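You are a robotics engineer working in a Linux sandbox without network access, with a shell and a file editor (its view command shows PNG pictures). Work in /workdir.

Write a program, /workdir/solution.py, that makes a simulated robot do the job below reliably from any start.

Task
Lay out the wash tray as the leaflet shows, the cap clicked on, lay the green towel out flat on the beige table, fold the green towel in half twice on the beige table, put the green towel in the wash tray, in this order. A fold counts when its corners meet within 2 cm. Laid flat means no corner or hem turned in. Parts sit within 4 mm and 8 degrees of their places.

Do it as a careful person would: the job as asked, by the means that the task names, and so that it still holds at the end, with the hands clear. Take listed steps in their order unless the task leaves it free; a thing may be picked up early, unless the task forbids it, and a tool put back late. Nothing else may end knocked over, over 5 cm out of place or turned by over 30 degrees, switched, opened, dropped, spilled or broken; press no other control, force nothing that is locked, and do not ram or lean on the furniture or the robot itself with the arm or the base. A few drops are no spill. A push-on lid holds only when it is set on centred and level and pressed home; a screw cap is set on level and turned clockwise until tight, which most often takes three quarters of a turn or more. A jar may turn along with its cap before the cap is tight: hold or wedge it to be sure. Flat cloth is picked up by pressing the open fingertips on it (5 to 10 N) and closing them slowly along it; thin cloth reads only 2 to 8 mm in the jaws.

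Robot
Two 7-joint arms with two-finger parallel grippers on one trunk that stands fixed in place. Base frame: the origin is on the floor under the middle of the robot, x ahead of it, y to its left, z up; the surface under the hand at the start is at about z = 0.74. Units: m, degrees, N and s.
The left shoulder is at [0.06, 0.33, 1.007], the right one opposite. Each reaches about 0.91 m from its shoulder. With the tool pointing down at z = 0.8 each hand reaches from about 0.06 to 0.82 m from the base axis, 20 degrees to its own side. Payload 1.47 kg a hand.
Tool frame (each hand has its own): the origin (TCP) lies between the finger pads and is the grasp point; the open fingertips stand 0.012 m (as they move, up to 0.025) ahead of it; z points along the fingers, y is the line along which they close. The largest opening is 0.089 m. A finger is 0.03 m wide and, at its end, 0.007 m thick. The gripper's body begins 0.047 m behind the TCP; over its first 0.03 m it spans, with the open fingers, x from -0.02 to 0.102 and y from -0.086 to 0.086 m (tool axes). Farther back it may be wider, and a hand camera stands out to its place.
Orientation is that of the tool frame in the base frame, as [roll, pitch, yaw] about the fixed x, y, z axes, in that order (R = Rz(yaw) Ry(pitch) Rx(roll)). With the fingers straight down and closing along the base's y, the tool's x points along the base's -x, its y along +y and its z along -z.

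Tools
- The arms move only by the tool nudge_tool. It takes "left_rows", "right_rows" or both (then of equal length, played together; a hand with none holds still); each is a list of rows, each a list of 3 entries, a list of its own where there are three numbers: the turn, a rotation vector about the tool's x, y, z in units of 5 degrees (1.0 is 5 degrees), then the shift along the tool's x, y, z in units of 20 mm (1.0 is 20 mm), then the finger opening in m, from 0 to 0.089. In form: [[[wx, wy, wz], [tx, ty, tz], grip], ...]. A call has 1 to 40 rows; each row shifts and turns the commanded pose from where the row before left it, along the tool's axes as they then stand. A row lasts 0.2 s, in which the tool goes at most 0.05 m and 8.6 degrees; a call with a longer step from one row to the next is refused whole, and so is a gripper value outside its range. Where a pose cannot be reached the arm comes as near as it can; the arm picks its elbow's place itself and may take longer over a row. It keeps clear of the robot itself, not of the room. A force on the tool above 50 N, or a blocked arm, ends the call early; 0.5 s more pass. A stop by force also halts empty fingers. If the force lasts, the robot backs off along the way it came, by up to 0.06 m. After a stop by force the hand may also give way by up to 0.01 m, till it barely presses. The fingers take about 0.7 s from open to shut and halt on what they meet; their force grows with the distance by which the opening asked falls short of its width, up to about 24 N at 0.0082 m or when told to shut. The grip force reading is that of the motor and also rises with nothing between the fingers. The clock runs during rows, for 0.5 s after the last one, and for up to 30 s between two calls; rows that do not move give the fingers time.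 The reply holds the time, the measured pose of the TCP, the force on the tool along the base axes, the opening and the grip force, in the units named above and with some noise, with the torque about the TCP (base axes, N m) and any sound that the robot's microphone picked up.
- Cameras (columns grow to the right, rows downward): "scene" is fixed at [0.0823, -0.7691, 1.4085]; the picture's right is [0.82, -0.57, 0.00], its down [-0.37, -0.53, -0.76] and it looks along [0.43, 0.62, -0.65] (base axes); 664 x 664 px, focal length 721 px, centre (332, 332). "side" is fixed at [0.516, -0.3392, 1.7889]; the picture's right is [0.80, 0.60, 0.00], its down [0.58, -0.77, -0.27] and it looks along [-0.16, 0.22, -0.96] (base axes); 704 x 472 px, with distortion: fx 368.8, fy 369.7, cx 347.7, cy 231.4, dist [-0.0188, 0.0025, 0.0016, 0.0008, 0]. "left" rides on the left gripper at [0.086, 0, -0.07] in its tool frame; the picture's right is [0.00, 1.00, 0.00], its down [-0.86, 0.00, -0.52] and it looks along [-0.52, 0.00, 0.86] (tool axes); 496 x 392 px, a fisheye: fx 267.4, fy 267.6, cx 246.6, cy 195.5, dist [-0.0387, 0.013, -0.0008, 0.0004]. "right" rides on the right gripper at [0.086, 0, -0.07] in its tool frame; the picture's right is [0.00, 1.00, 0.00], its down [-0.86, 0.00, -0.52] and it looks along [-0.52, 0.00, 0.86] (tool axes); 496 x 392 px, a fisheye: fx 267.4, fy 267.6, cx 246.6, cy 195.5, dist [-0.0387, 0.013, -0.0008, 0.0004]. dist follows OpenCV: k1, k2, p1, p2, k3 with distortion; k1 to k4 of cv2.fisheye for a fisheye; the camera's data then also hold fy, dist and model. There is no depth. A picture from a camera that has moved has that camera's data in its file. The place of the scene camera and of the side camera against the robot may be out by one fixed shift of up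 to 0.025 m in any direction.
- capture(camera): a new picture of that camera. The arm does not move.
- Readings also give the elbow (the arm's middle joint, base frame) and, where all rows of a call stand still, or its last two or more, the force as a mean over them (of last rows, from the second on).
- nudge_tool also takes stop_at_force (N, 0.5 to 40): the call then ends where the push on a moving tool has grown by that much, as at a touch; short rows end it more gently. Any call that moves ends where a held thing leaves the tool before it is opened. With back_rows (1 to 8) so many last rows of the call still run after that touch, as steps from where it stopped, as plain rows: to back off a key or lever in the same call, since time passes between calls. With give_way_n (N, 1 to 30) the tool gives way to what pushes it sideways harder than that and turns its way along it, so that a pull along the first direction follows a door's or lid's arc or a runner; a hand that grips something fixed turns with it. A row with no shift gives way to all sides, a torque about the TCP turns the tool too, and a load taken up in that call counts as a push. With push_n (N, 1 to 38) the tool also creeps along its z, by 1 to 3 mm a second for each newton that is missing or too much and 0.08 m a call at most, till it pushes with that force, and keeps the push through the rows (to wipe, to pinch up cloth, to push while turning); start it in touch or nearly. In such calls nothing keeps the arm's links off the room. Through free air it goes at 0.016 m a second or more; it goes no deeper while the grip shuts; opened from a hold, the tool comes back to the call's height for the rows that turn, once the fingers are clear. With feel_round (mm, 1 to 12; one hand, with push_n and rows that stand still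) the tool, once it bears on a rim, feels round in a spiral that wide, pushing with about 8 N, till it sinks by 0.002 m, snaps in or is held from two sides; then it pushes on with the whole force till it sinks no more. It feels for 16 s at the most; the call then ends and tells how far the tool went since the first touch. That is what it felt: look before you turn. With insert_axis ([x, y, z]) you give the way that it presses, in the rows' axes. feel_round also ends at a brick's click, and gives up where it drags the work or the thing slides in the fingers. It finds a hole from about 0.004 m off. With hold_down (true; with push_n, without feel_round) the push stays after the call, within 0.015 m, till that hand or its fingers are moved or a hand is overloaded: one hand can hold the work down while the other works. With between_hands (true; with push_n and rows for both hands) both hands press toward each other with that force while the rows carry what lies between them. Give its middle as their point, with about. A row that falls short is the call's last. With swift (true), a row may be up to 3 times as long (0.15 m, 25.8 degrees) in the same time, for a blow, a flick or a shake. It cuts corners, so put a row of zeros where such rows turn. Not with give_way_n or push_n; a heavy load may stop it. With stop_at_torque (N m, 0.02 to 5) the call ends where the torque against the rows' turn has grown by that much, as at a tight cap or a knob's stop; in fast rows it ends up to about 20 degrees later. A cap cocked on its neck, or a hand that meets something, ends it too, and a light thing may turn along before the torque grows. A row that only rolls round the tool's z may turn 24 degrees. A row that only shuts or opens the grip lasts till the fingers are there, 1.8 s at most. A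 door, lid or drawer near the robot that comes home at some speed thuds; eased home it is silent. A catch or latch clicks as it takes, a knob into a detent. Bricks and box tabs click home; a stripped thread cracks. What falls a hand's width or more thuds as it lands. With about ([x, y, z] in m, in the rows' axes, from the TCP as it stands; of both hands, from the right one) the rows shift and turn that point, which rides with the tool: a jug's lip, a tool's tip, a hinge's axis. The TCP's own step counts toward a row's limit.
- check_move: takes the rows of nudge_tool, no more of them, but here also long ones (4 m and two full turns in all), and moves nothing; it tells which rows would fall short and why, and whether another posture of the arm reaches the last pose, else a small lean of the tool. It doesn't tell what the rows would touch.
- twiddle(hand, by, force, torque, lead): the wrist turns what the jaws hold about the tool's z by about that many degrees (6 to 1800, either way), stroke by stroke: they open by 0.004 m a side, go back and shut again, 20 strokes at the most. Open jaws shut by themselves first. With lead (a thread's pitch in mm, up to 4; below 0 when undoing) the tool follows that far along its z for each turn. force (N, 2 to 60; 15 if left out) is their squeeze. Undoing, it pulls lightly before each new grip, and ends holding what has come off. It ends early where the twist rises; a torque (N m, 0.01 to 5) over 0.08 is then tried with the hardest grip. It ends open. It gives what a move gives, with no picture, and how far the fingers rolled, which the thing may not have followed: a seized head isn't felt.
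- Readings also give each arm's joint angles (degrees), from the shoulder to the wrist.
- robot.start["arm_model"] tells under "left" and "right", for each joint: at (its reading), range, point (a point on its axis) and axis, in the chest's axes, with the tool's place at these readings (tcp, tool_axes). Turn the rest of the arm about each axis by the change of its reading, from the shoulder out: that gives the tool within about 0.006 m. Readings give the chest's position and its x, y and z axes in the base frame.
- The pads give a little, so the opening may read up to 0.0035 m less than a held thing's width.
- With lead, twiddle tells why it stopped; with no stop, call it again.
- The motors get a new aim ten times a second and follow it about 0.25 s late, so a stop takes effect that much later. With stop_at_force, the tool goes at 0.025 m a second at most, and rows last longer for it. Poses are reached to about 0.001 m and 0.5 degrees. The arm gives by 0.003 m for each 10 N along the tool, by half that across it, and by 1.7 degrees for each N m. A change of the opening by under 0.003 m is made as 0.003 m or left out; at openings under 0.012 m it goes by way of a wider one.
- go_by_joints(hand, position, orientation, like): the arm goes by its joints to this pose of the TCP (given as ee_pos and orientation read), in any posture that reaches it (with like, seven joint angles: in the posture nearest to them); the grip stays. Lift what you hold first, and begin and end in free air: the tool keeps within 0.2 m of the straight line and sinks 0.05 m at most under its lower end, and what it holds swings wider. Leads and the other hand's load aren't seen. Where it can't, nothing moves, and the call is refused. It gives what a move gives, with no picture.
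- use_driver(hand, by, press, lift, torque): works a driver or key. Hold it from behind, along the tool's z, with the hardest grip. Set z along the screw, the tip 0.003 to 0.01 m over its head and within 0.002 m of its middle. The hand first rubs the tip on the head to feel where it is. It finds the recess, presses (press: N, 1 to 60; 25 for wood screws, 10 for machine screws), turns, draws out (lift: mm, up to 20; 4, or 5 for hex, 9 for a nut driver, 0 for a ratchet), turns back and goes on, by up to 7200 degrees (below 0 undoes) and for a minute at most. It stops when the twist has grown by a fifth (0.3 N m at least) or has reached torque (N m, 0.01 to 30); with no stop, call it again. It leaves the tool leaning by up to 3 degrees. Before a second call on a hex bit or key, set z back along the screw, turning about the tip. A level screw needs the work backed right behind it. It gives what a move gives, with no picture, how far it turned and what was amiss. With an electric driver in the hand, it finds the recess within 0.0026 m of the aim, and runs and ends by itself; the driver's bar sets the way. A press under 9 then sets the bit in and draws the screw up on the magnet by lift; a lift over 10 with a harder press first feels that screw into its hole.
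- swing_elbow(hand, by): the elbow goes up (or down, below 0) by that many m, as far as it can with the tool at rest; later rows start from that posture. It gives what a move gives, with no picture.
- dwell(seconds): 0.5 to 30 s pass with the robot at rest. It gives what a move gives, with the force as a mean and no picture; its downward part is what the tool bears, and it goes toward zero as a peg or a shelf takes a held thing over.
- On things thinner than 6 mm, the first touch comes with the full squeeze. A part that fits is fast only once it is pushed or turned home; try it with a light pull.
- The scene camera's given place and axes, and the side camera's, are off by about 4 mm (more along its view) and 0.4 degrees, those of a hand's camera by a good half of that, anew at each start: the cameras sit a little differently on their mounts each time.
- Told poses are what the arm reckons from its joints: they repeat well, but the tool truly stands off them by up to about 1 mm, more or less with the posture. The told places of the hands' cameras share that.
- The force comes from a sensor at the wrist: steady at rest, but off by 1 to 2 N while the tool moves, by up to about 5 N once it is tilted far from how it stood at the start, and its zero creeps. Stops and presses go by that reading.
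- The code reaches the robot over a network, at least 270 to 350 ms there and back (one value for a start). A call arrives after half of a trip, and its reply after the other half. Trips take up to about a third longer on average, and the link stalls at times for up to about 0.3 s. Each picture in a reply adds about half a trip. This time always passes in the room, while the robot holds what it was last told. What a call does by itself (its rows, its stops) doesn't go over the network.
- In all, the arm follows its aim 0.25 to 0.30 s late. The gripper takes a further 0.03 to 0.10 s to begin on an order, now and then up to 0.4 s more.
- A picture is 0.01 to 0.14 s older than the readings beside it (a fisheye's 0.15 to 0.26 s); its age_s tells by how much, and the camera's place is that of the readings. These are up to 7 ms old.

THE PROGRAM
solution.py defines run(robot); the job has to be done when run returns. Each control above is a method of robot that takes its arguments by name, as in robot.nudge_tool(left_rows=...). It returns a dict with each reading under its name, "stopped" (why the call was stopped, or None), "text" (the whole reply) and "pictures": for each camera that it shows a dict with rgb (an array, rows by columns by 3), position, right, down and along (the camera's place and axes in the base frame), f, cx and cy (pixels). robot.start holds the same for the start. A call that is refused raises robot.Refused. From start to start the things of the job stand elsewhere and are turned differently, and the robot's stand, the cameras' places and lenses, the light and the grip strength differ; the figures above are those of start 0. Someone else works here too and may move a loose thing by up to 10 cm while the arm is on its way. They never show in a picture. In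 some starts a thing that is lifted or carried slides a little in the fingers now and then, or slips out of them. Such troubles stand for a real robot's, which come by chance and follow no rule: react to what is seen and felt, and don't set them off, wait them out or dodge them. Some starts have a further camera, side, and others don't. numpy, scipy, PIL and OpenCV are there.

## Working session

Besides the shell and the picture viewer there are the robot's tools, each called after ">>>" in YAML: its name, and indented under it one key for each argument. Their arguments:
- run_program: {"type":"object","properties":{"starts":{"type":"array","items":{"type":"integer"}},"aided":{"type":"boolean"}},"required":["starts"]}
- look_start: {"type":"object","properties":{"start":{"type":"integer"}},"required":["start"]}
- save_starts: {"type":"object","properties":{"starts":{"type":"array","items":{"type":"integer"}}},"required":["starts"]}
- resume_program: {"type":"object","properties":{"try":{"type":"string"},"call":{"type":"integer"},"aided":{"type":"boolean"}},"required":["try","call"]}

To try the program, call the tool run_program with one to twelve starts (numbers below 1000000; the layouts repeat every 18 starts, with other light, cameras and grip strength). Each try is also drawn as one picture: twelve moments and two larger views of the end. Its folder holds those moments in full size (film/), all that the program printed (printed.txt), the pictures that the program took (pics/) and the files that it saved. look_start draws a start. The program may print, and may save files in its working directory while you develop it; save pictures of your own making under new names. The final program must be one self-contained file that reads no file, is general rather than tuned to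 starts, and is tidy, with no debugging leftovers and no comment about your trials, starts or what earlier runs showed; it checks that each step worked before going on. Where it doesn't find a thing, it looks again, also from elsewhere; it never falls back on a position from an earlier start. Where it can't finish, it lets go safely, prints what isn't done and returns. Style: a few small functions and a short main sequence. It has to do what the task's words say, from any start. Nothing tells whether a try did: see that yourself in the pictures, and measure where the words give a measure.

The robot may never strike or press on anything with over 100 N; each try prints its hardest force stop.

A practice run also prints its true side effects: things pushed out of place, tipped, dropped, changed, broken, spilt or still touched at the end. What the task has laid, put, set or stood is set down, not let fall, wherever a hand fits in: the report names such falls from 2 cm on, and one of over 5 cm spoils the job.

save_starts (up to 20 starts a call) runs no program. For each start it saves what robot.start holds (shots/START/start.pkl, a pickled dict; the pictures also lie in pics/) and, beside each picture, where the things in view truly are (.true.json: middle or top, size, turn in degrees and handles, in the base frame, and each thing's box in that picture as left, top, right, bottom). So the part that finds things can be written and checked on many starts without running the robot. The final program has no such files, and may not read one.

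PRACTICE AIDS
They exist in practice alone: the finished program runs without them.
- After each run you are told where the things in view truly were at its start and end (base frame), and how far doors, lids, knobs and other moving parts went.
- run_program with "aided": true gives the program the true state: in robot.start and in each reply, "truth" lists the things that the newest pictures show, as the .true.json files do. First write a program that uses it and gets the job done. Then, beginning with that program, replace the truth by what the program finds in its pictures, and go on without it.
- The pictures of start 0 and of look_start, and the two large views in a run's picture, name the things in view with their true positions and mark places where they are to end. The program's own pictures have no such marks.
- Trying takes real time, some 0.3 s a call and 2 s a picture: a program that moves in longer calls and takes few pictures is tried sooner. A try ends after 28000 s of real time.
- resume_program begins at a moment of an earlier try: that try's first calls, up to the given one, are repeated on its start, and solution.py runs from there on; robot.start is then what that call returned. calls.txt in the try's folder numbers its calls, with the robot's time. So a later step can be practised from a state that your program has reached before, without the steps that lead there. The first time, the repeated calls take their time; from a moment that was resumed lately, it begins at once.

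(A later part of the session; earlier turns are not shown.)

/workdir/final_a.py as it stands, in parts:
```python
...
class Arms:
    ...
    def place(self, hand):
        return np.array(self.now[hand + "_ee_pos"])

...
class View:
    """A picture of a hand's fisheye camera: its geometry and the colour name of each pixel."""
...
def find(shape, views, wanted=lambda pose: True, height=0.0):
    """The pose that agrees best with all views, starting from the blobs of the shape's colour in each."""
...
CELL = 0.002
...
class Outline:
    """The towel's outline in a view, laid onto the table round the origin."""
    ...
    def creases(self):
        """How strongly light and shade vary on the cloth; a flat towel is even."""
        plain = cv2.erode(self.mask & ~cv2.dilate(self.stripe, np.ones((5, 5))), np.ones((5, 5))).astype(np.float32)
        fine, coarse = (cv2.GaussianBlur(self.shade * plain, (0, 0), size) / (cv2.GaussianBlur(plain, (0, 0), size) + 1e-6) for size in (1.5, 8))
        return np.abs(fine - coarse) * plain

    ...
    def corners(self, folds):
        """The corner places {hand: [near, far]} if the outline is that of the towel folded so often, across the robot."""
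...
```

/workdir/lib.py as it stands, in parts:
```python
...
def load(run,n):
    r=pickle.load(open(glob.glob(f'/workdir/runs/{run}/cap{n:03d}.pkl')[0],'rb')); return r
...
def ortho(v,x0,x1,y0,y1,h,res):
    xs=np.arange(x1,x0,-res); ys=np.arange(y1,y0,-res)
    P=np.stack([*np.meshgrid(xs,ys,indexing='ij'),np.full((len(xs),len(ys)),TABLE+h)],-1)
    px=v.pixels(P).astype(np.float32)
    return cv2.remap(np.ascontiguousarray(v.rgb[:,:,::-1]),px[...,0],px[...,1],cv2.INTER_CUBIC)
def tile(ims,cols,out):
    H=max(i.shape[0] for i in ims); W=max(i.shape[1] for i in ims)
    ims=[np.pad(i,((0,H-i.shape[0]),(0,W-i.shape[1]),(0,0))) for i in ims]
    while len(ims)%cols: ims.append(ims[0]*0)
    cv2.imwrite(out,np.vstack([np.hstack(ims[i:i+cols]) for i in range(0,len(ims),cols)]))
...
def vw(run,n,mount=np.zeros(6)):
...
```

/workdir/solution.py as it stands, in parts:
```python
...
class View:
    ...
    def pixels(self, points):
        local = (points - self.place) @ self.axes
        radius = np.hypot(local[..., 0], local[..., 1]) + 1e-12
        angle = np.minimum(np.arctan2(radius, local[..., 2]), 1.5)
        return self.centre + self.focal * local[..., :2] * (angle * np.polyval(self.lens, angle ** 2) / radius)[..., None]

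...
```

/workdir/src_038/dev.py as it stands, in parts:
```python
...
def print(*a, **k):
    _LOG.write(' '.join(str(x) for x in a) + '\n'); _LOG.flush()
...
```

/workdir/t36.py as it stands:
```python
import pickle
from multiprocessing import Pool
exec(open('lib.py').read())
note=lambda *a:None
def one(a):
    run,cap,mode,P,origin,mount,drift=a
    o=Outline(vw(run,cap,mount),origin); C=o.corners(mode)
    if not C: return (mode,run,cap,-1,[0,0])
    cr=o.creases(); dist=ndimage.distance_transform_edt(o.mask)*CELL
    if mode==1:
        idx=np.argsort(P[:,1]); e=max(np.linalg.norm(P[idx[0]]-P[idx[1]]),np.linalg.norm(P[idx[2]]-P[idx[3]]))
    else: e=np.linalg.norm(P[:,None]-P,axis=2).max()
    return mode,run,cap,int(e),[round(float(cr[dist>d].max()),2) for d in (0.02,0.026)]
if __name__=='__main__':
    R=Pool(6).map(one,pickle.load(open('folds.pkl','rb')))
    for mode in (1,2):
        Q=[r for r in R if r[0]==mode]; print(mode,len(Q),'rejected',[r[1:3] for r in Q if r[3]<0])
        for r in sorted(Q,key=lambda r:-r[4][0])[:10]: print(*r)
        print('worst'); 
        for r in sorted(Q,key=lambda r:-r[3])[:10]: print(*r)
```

```bash
cd /workdir; cat lib.py; python3 t36.py; cat > t40.py <<'E'
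import sys,glob,json,numpy as np,cv2
from multiprocessing import Pool
import final_a as S
from scipy import ndimage
def pic(f):
    d=json.load(open(f[:-4]+'.json')); d['rgb']=cv2.imread(f)[...,::-1].copy(); return d
def one(r):
    fs=sorted(glob.glob(f'{r}/pics/*_right.png'),key=lambda f:int(f.split('/')[-1].split('_')[0]))
    beige=S.View(pic(fs[0])).beige
    vs=[S.View(pic(f),beige=beige) for f in fs]
    tray,_=S.find(S.TRAY,vs[1:5])
    out=[]
    for f,v in zip(fs,vs):
        if abs(v.place[2]-1.172)>0.01: continue
        o=S.Outline(v,tray[:2])
        for mode in (1,2):
            ti=S.Outline.turned_in
            S.Outline.turned_in=lambda *a:False
            C=o.corners(mode) if o.tips else None
            S.Outline.turned_in=ti
            if C:
                cr=o.creases(); dist=ndimage.distance_transform_edt(o.mask)*S.CELL
                val=[[round(float(cr[(dist>d)&(np.linalg.norm(o.grid-C[h][0],axis=2)<0.08)].max()),3) for h in C] for d in (0.02,0.026)]
                out.append((f,mode,val))
    return out
if __name__=='__main__':
    for res in Pool(6).map(one,sorted(glob.glob('runs/040_*'))):
        for r in res: print(*r)
E
python3 t40.py
```

```text
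note=print
import pickle, glob, sys, json, time
for f in ['head','motion','cam','shapes','room','parts','outline']: exec(open(f'/workdir/src/{f}.py').read())
np.set_printoptions(precision=4, suppress=True, linewidth=200)
def load(run,n):
    r=pickle.load(open(glob.glob(f'/workdir/runs/{run}/cap{n:03d}.pkl')[0],'rb')); return r
def view(r): return View(list(r['pictures'].values())[0])
def ortho(v,x0,x1,y0,y1,h,res):
    xs=np.arange(x1,x0,-res); ys=np.arange(y1,y0,-res)
    P=np.stack([*np.meshgrid(xs,ys,indexing='ij'),np.full((len(xs),len(ys)),TABLE+h)],-1)
    px=v.pixels(P).astype(np.float32)
    return cv2.remap(np.ascontiguousarray(v.rgb[:,:,::-1]),px[...,0],px[...,1],cv2.INTER_CUBIC)
def tile(ims,cols,out):
    H=max(i.shape[0] for i in ims); W=max(i.shape[1] for i in ims)
    ims=[np.pad(i,((0,H-i.shape[0]),(0,W-i.shape[1]),(0,0))) for i in ims]
    while len(ims)%cols: ims.append(ims[0]*0)
    cv2.imwrite(out,np.vstack([np.hstack(ims[i:i+cols]) for i in range(0,len(ims),cols)]))
PAL=np.array([(140,170,180),(255,255,255),(120,120,120),(0,0,0),(30,70,120),(0,160,0),(200,160,255),(160,0,200),(0,120,255),(0,230,230),(255,0,0)],np.uint8)
def labimg(v): return (PAL[v.labels]*(0.5+0.5*v.clear[...,None])).astype(np.uint8)
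TRUE={'white soap dish':DISH,'pink soap':SOAP,'orange hand scrubber':SCRUBBER,'yellow lotion bottle':BOTTLE,'white push cap':CAP}
import re
def caps(run): return sorted(int(f[-7:-4]) for f in glob.glob(f'/workdir/runs/{run}/cap*.pkl'))
def hmap(pts):
    H=np.zeros((90,150)); i=np.round((pts[:,0]-0.15)/0.01).astype(int); j=np.round((pts[:,1]+0.7)/0.01).astype(int)
    np.maximum.at(H,(i,j),pts[:,2]-TABLE)
    return cv2.resize(cv2.applyColorMap((H[::-1,::-1]/0.27*255).astype(np.uint8),cv2.COLORMAP_TURBO),None,fx=3.3,fy=3.3,interpolation=cv2.INTER_NEAREST)

_B={}
def vw(run,n,mount=np.zeros(6)):
    r=load(run,n); h=list(r['pictures'])[0]; s=int(run.split('start')[1].split('_')[0])
    if (run,h) not in _B:
        import os
        f=f'/workdir/runs/{run}/start.pkl'
        st=pickle.load(open(f if os.path.exists(f) else f'/workdir/shots/{s}/start.pkl','rb')); _B[run,h]=View(st['pictures'][h]).beige
    v=View(r['pictures'][h],mount,_B[run,h]); v.hand=h; v.truth={t['name']:t for t in r.get('truth') or []}; v.n=n
    return v

class FakeRobot:
    Refused=Exception
    def __init__(s,n): s.start=pickle.load(open(f'/workdir/shots/{n}/start.pkl','rb'))

def runinfo(run):
    L=open(f'/workdir/runs/{run}/log.txt').read().split('\n'); tr=[l for l in L if l.startswith('tray')]
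    n=[float(x) for x in re.findall(r'-?\d+\.?\d*(?:e-?\d+)?',tr[0])]
    return np.array(n[:2]), np.array(n[4:10])/1000
def towel_img(v,o,origin,res=0.0015,x0=-0.22,x1=0.26,y0=0.08,y1=0.66,text=''):
    im=ortho(v,origin[0]+x0,origin[0]+x1,origin[1]+y0,origin[1]+y1,0.004,res)
    px=lambda p:(int(round((origin[1]+y1-p[1])/res)),int(round((origin[0]+x1-p[0])/res)))
    if 'green towel' in v.truth:
        for i,c in enumerate(v.truth['green towel']['own_corners']): cv2.circle(im,px(c),2,(0,0,255),-1); cv2.putText(im,str(i),px(c),0,0.4,(0,0,255),1)
    if o is not None:
        for t in o.tips: cv2.line(im,px(t.place),px(t.place+0.02*heading(t.out)),(255,255,0),1); cv2.putText(im,'%d'%t.angle,px(t.place+0.025*heading(t.out)),0,0.35,(255,255,0),1)
        for _,a,b in o.long_edges()[:1]: cv2.line(im,px(a.place),px(b.place),(255,0,255),1)
    cv2.putText(im,text,(3,12),0,0.4,(0,255,255),1)
    return im
def result_caps(run):
    L=open(f'/workdir/runs/{run}/log.txt').read().split('\n'); out=[]; n=None
    for l in L:
        m=re.match(r'  #(\d+) capture (left|right)',l)
        if m: n=int(m.group(1))
        if l.startswith('RESULT'): out.append(n)
    return out

def bench_of(run):
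    """A Bench rebuilt from a run's survey."""
    class R: start=pickle.load(open(f'/workdir/runs/{run}/start.pkl','rb')); Refused=Exception
    b=Bench(R); L=open(f'/workdir/runs/{run}/log.txt').read().split('\n'); k=[i for i,l in enumerate(L) if l.startswith('tray')]
    nums=lambda s:[float(x) for x in re.findall(r'-?\d+\.?\d*(?:e-?\d+)?',s)]
    first=nums(L[k[0]]); b.tray=np.array(first[:4]); b.mount['right']=np.array(first[4:10])/1000
    ns=[int(m.group(1)) for l in L[:k[0]] for m in [re.match(r'  #(\d+) capture (left|right)',l)] if m]
    b.views=[vw(run,n) for n in ns]
    for v in b.views: v.remount(b.mount[v.hand])
    b.clutter=obstacles(b.views); b.leaflet=find_leaflet(b.views[:6],b.tray)
    return b
1 61 rejected [('026_start86', 341), ('026_start87', 274), ('034_start98', 330), ('034_start98', 347), ('038_start109', 316), ('038_start118', 335)]
1 026_start87 300 18 [0.23, 0.23]
1 026_start93 295 15 [0.14, 0.13]
1 026_start94 301 12 [0.14, 0.13]
1 026_start88 279 20 [0.12, 0.12]
1 034_start98 371 15 [0.1, 0.06]
1 038_start114 471 13 [0.1, 0.09]
1 022_start29 507 13 [0.09, 0.05]
1 026_start85 374 13 [0.09, 0.07]
1 023_start39 348 17 [0.07, 0.04]
1 023_start43 363 17 [0.07, 0.07]
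worst
1 038_start113 356 28 [0.04, 0.04]
1 025_start80 337 25 [0.05, 0.05]
1 025_start79 337 23 [0.06, 0.06]
1 022_start38 360 21 [0.04, 0.04]
1 034_start99 342 21 [0.07, 0.07]
1 023_start46 409 20 [0.06, 0.05]
1 026_start88 279 20 [0.12, 0.12]
1 024_start58 303 19 [0.04, 0.04]
1 026_start87 300 18 [0.23, 0.23]
1 023_start39 348 17 [0.07, 0.04]
2 56 rejected [('025_start80', 352), ('026_start87', 316)]
2 026_start95 368 18 [0.1, 0.1]
2 038_start108 396 22 [0.08, 0.06]
2 022_start44 553 15 [0.07, 0.05]
2 026_start85 390 11 [0.07, 0.06]
2 026_start91 338 20 [0.07, 0.07]
2 034_start100 395 17 [0.07, 0.06]
2 038_start116 364 15 [0.07, 0.07]
2 038_start122 320 24 [0.07, 0.07]
2 024_start50 296 14 [0.06, 0.06]
2 024_start58 318 19 [0.06, 0.06]
worst
2 026_start86 357 74 [0.04, 0.04]
2 038_start118 351 69 [0.05, 0.05]
2 038_start113 372 29 [0.04, 0.03]
2 023_start39 363 28 [0.05, 0.05]
2 025_start79 352 28 [0.05, 0.05]
2 023_start46 424 26 [0.05, 0.05]
2 038_start122 320 24 [0.07, 0.07]
2 026_start92 315 22 [0.05, 0.04]
2 038_start108 396 22 [0.08, 0.06]
2 034_start101 363 21 [0.05, 0.05]
runs/040_start119/pics/354_right.png 1 [[0.023, 0.049], [0.023, 0.042]]
runs/040_start119/pics/371_right.png 2 [[0.057, 0.045], [0.043, 0.045]]
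runs/040_start120/pics/324_right.png 2 [[0.353, 0.175], [0.223, 0.175]]
runs/040_start120/pics/407_right.png 1 [[0.035, 0.031], [0.029, 0.023]]
runs/040_start120/pics/424_right.png 2 [[0.047, 0.026], [0.041, 0.026]]
runs/040_start121/pics/357_right.png 1 [[0.033, 0.035], [0.026, 0.035]]
runs/040_start121/pics/374_right.png 2 [[0.056, 0.039], [0.053, 0.028]]
runs/040_start123/pics/339_right.png 1 [[0.013, 0.056], [0.013, 0.056]]
runs/040_start123/pics/356_right.png 2 [[0.042, 0.017], [0.04, 0.017]]
runs/040_start124/pics/320_right.png 1 [[0.032, 0.022], [0.025, 0.02]]
runs/040_start124/pics/338_right.png 2 [[0.064, 0.027], [0.063, 0.027]]
runs/040_start125/pics/449_right.png 1 [[0.025, 0.034], [0.025, 0.032]]
runs/040_start125/pics/466_right.png 2 [[0.096, 0.024], [0.096, 0.024]]
runs/040_start126/pics/336_right.png 1 [[0.027, 0.017], [0.022, 0.017]]
runs/040_start126/pics/353_right.png 2 [[0.035, 0.024], [0.03, 0.024]]
runs/040_start128/pics/343_right.png 1 [[0.041, 0.031], [0.041, 0.031]]
runs/040_start128/pics/360_right.png 2 [[0.034, 0.035], [0.034, 0.032]]
runs/040_start130/pics/328_right.png 1 [[0.029, 0.026], [0.023, 0.025]]
runs/040_start130/pics/345_right.png 2 [[0.047, 0.025], [0.043, 0.025]]
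runs/040_start131/pics/485_right.png 2 [[0.034, 0.018], [0.029, 0.018]]
runs/040_start135/pics/350_right.png 1 [[0.021, 0.025], [0.017, 0.024]]
runs/040_start135/pics/367_right.png 2 [[0.044, 0.017], [0.037, 0.017]]
runs/040_start136/pics/335_right.png 1 [[0.167, 0.043], [0.167, 0.032]]
runs/040_start136/pics/337_right.png 1 [[0.149, 0.053], [0.149, 0.049]]
runs/040_start136/pics/731_right.png 1 [[0.058, 0.047], [0.046, 0.047]]
runs/040_start136/pics/747_right.png 2 [[0.062, 0.043], [0.041, 0.043]]
```

```bash
cd /workdir; cat > t41.py <<'E'
from t40 import *
r='runs/040_start131'
fs=sorted(glob.glob(f'{r}/pics/*_right.png'),key=lambda f:int(f.split('/')[-1].split('_')[0]))
beige=S.View(pic(fs[0])).beige
ims=[]
for f in (f'{r}/pics/468_right.png','runs/040_start136/pics/335_right.png','runs/040_start136/pics/731_right.png'):
    beige=S.View(pic(sorted(glob.glob(f.rsplit('/',1)[0]+'/*_right.png'))[0])).beige
    v=S.View(pic(f),beige=beige)
    o=S.Outline(v,np.array([0.495,-0.24]))
    print([(t.place.round(3),round(t.angle)) for t in o.tips],o.area/S.SHORT/S.LONG,S.SIZES)
    cr=o.creases(); dist=ndimage.distance_transform_edt(o.mask)*S.CELL
    for t in o.tips: print([round(float(cr[(dist>d)&(np.linalg.norm(o.grid-t.place,axis=2)<0.08)].max()),3) for d in (0.01,0.015,0.02,0.026)])
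    px=v.pixels(np.dstack([o.grid,np.full(o.grid.shape[:2],S.TABLE+0.004)])).astype(np.float32)
    im=cv2.remap(v.rgb[...,::-1].copy(),px[...,0],px[...,1],cv2.INTER_CUBIC)
    c=cv2.applyColorMap(np.uint8(np.clip(cr/0.2,0,1)*255),cv2.COLORMAP_TURBO)
    ims.append(cv2.resize(np.hstack([im,c])[::-1,::-1][100:],None,fx=1.6,fy=1.6))
cv2.imwrite('v/a.png',np.vstack(ims))
E
python3 t41.py; grep -n "SIZES\|^CELL\|^SHORT" solution.py
```

```text
[(array([ 0.374, -0.062]), 87), (array([ 0.512, -0.058]), 79), (array([0.487, 0.348]), 85), (array([0.362, 0.344]), 87)] 0.5183319339490623 [((0.26, 0.292), (0.38, 0.418), (1.0, 1.1)), ((0.122, 0.158), (0.38, 0.425), (0.5, 0.59)), ((0.122, 0.165), (0.185, 0.235), (0.26, 0.33)), ((0.105, 0.165), (0.16, 0.235), (0.215, 0.33))]
[0.051, 0.035, 0.02, 0.02]
[0.039, 0.039, 0.031, 0.031]
[0.103, 0.103, 0.103, 0.103]
[0.121, 0.121, 0.112, 0.112]
[(array([ 0.321, -0.251]), 91), (array([ 0.451, -0.26 ]), 82), (array([0.452, 0.151]), 84), (array([0.328, 0.143]), 95)] 0.5196753428491463 [((0.26, 0.292), (0.38, 0.418), (1.0, 1.1)), ((0.122, 0.158), (0.38, 0.425), (0.5, 0.59)), ((0.122, 0.165), (0.185, 0.235), (0.26, 0.33)), ((0.105, 0.165), (0.16, 0.235), (0.215, 0.33))]
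[0.079, 0.043, 0.043, 0.034]
[0.023, 0.023, 0.022, 0.022]
[0.094, 0.094, 0.094, 0.094]
[0.166, 0.166, 0.166, 0.166]
[(array([ 0.299, -0.249]), 94), (array([ 0.434, -0.258]), 77), (array([0.454, 0.147]), 85), (array([0.324, 0.152]), 92)] 0.5364306371863046 [((0.26, 0.292), (0.38, 0.418), (1.0, 1.1)), ((0.122, 0.158), (0.38, 0.425), (0.5, 0.59)), ((0.122, 0.165), (0.185, 0.235), (0.26, 0.33)), ((0.105, 0.165), (0.16, 0.235), (0.215, 0.33))]
[0.099, 0.059, 0.048, 0.048]
[0.038, 0.038, 0.038, 0.038]
[0.042, 0.042, 0.042, 0.042]
[0.077, 0.06, 0.06, 0.05]
872:SHORT, LONG = 0.270, 0.397
873:CELL = 0.002
875:SIZES = [((0.260, 0.292), (0.380, 0.418), (1.0, 1.1)), ((0.122, 0.158), (0.380, 0.425), (0.5, 0.59)),
978:        sized = all(np.all((low < size) & (size < high)) for size, (low, high) in zip(sizes, SIZES[folds]))
```

View /workdir/v/a.png

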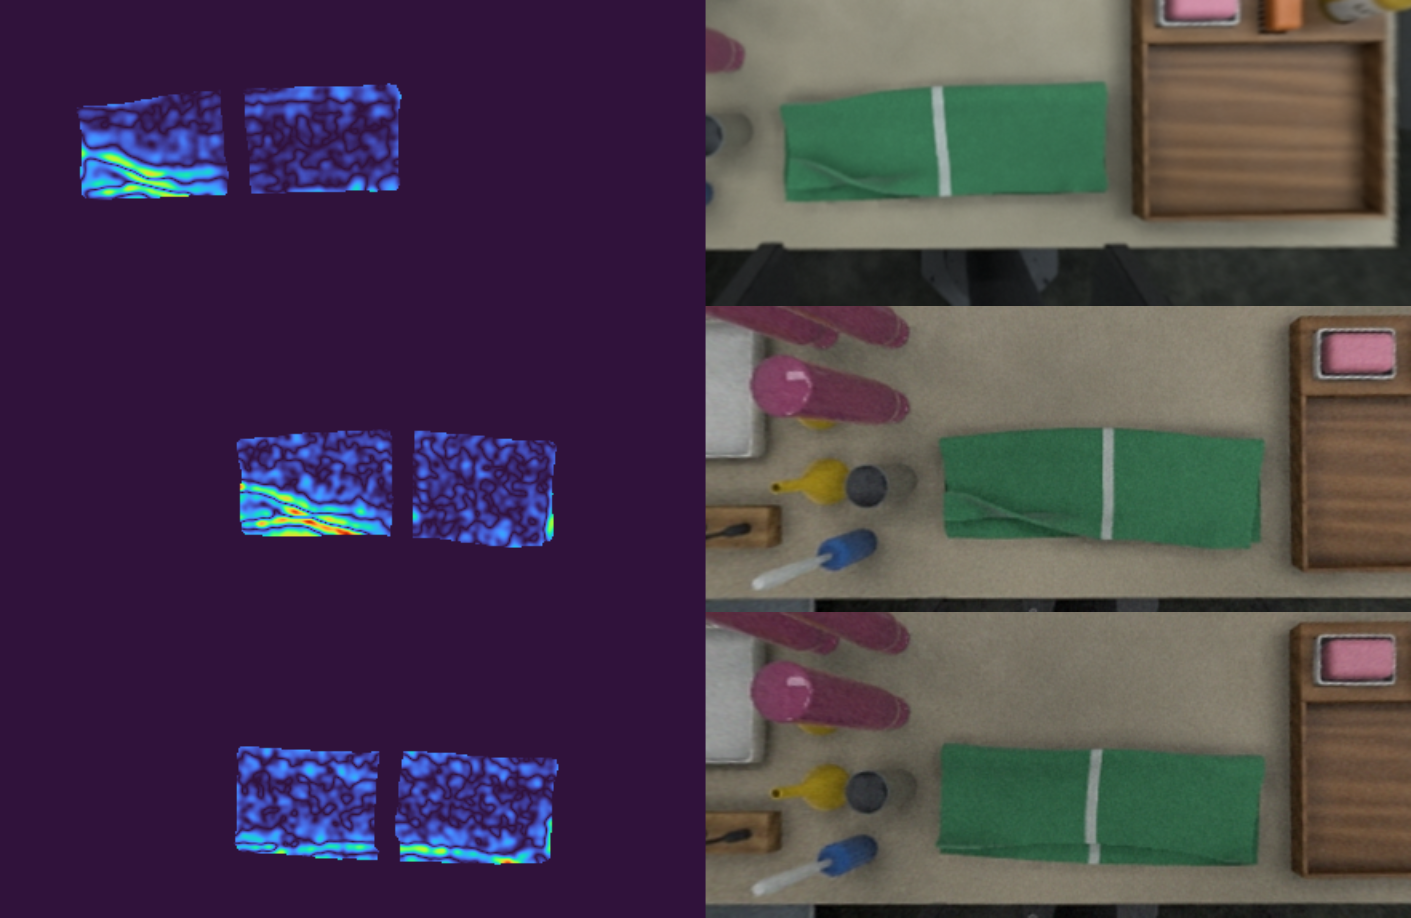

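```bash
cd /workdir; cat > t42.py <<'E'
import pickle,glob,json
from multiprocessing import Pool
exec(open('lib.py').read())
note=lambda *a:None
Outline.turned_in=lambda *a:False
def stats(o,C):
    cr=o.creases(); dist=ndimage.distance_transform_edt(o.mask)*CELL; out=[]
    for h in C:
        near=(dist>0.02)&(np.linalg.norm(o.grid-C[h][0],axis=2)<0.08)
        out.append((round(float(cr[near].max()),3),round(float(np.percentile(cr[near],90)),3)))
    return out
def crop(v,o,C,text):
    c=np.vstack(list(C.values())).mean(0)
    im=cv2.convertScaleAbs(ortho(v,c[0]-.1,c[0]+.1,c[1]-.23,c[1]+.23,0.004,0.0012),alpha=1.4)
    cv2.putText(im,text,(3,12),0,0.45,(0,0,255),1); return im
def one(a):
    run,cap,mode,P,origin,mount,drift=a
    v=vw(run,cap,mount); o=Outline(v,origin); C=o.corners(mode)
    if not C: return None
    if mode==1:
        idx=np.argsort(P[:,1]); e=max(np.linalg.norm(P[idx[0]]-P[idx[1]]),np.linalg.norm(P[idx[2]]-P[idx[3]]))
    else: e=np.linalg.norm(P[:,None]-P,axis=2).max()
    s=stats(o,C)
    return mode,run,cap,int(e),s,crop(v,o,C,f'{run} e{int(e)} {max(s)}')
def pic(f):
    d=json.load(open(f[:-4]+'.json')); d['rgb']=cv2.imread(f)[...,::-1].copy(); return d
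def two(a):
    s,n=a; r=f'runs/040_start{s}'
    v=View(pic(f'{r}/pics/{n}_right.png'),beige=View(pic(sorted(glob.glob(r+'/pics/*_right.png'))[0])).beige)
    o=Outline(v,v.place[:2]-[0.0,0.375]); C=o.corners(1)
    if not C: return None
    st=stats(o,C); return 1,r[5:],n,-1,st,crop(v,o,C,f'{r[5:]} {max(st)}')
if __name__=='__main__':
    R=[r for r in Pool(6).map(one,pickle.load(open('folds.pkl','rb')))+Pool(6).map(two,[(119,354),(120,407),(121,357),(123,339),(124,320),(125,449),(126,336),(128,343),(130,328),(131,468),(135,350),(136,335),(136,731)]) if r]
    for mode in (1,2):
        Q=sorted([r for r in R if r[0]==mode],key=lambda r:-max(r[4])[0]); print(mode,len(Q))
        for r in Q[:16]: print(*r[:5])
        if mode==1: tile([r[5] for r in Q[:16]],4,'v/a.png')
E
python3 t42.py
```

```text
1 70
1 026_start86 341 72 [(0.215, 0.115), (0.035, 0.019)]
1 040_start136 335 -1 [(0.165, 0.111), (0.043, 0.024)]
1 038_start118 335 61 [(0.15, 0.09), (0.063, 0.031)]
1 040_start131 468 -1 [(0.112, 0.089), (0.019, 0.014)]
1 026_start87 300 18 [(0.037, 0.023), (0.11, 0.066)]
1 040_start123 339 -1 [(0.013, 0.009), (0.06, 0.036)]
1 040_start136 731 -1 [(0.058, 0.033), (0.047, 0.029)]
1 026_start87 446 13 [(0.055, 0.029), (0.034, 0.019)]
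1 025_start80 337 25 [(0.053, 0.038), (0.021, 0.014)]
1 040_start119 354 -1 [(0.023, 0.018), (0.053, 0.027)]
1 023_start46 409 20 [(0.05, 0.03), (0.036, 0.021)]
1 034_start100 379 9 [(0.038, 0.023), (0.05, 0.023)]
1 026_start92 570 9 [(0.047, 0.025), (0.022, 0.013)]
1 034_start101 347 13 [(0.025, 0.015), (0.047, 0.022)]
1 026_start88 279 20 [(0.035, 0.022), (0.046, 0.021)]
1 038_start114 471 13 [(0.046, 0.018), (0.033, 0.018)]
2 54
2 038_start108 396 22 [(0.08, 0.049), (0.032, 0.018)]
2 026_start85 390 11 [(0.071, 0.039), (0.023, 0.015)]
2 034_start100 395 17 [(0.07, 0.039), (0.032, 0.023)]
2 038_start122 320 24 [(0.065, 0.034), (0.065, 0.051)]
2 026_start95 368 18 [(0.064, 0.027), (0.016, 0.012)]
2 034_start104 304 17 [(0.061, 0.037), (0.053, 0.035)]
2 034_start105 474 15 [(0.061, 0.048), (0.03, 0.016)]
2 038_start111 319 17 [(0.061, 0.046), (0.024, 0.016)]
2 024_start58 318 19 [(0.06, 0.035), (0.034, 0.021)]
2 038_start109 356 15 [(0.059, 0.044), (0.025, 0.017)]
2 038_start110 330 17 [(0.057, 0.042), (0.03, 0.015)]
2 026_start90 355 17 [(0.056, 0.037), (0.022, 0.013)]
2 038_start112 450 21 [(0.042, 0.022), (0.055, 0.041)]
2 023_start46 424 26 [(0.037, 0.024), (0.054, 0.038)]
2 024_start55 356 14 [(0.051, 0.035), (0.029, 0.017)]
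2 034_start102 385 17 [(0.05, 0.035), (0.02, 0.012)]
```

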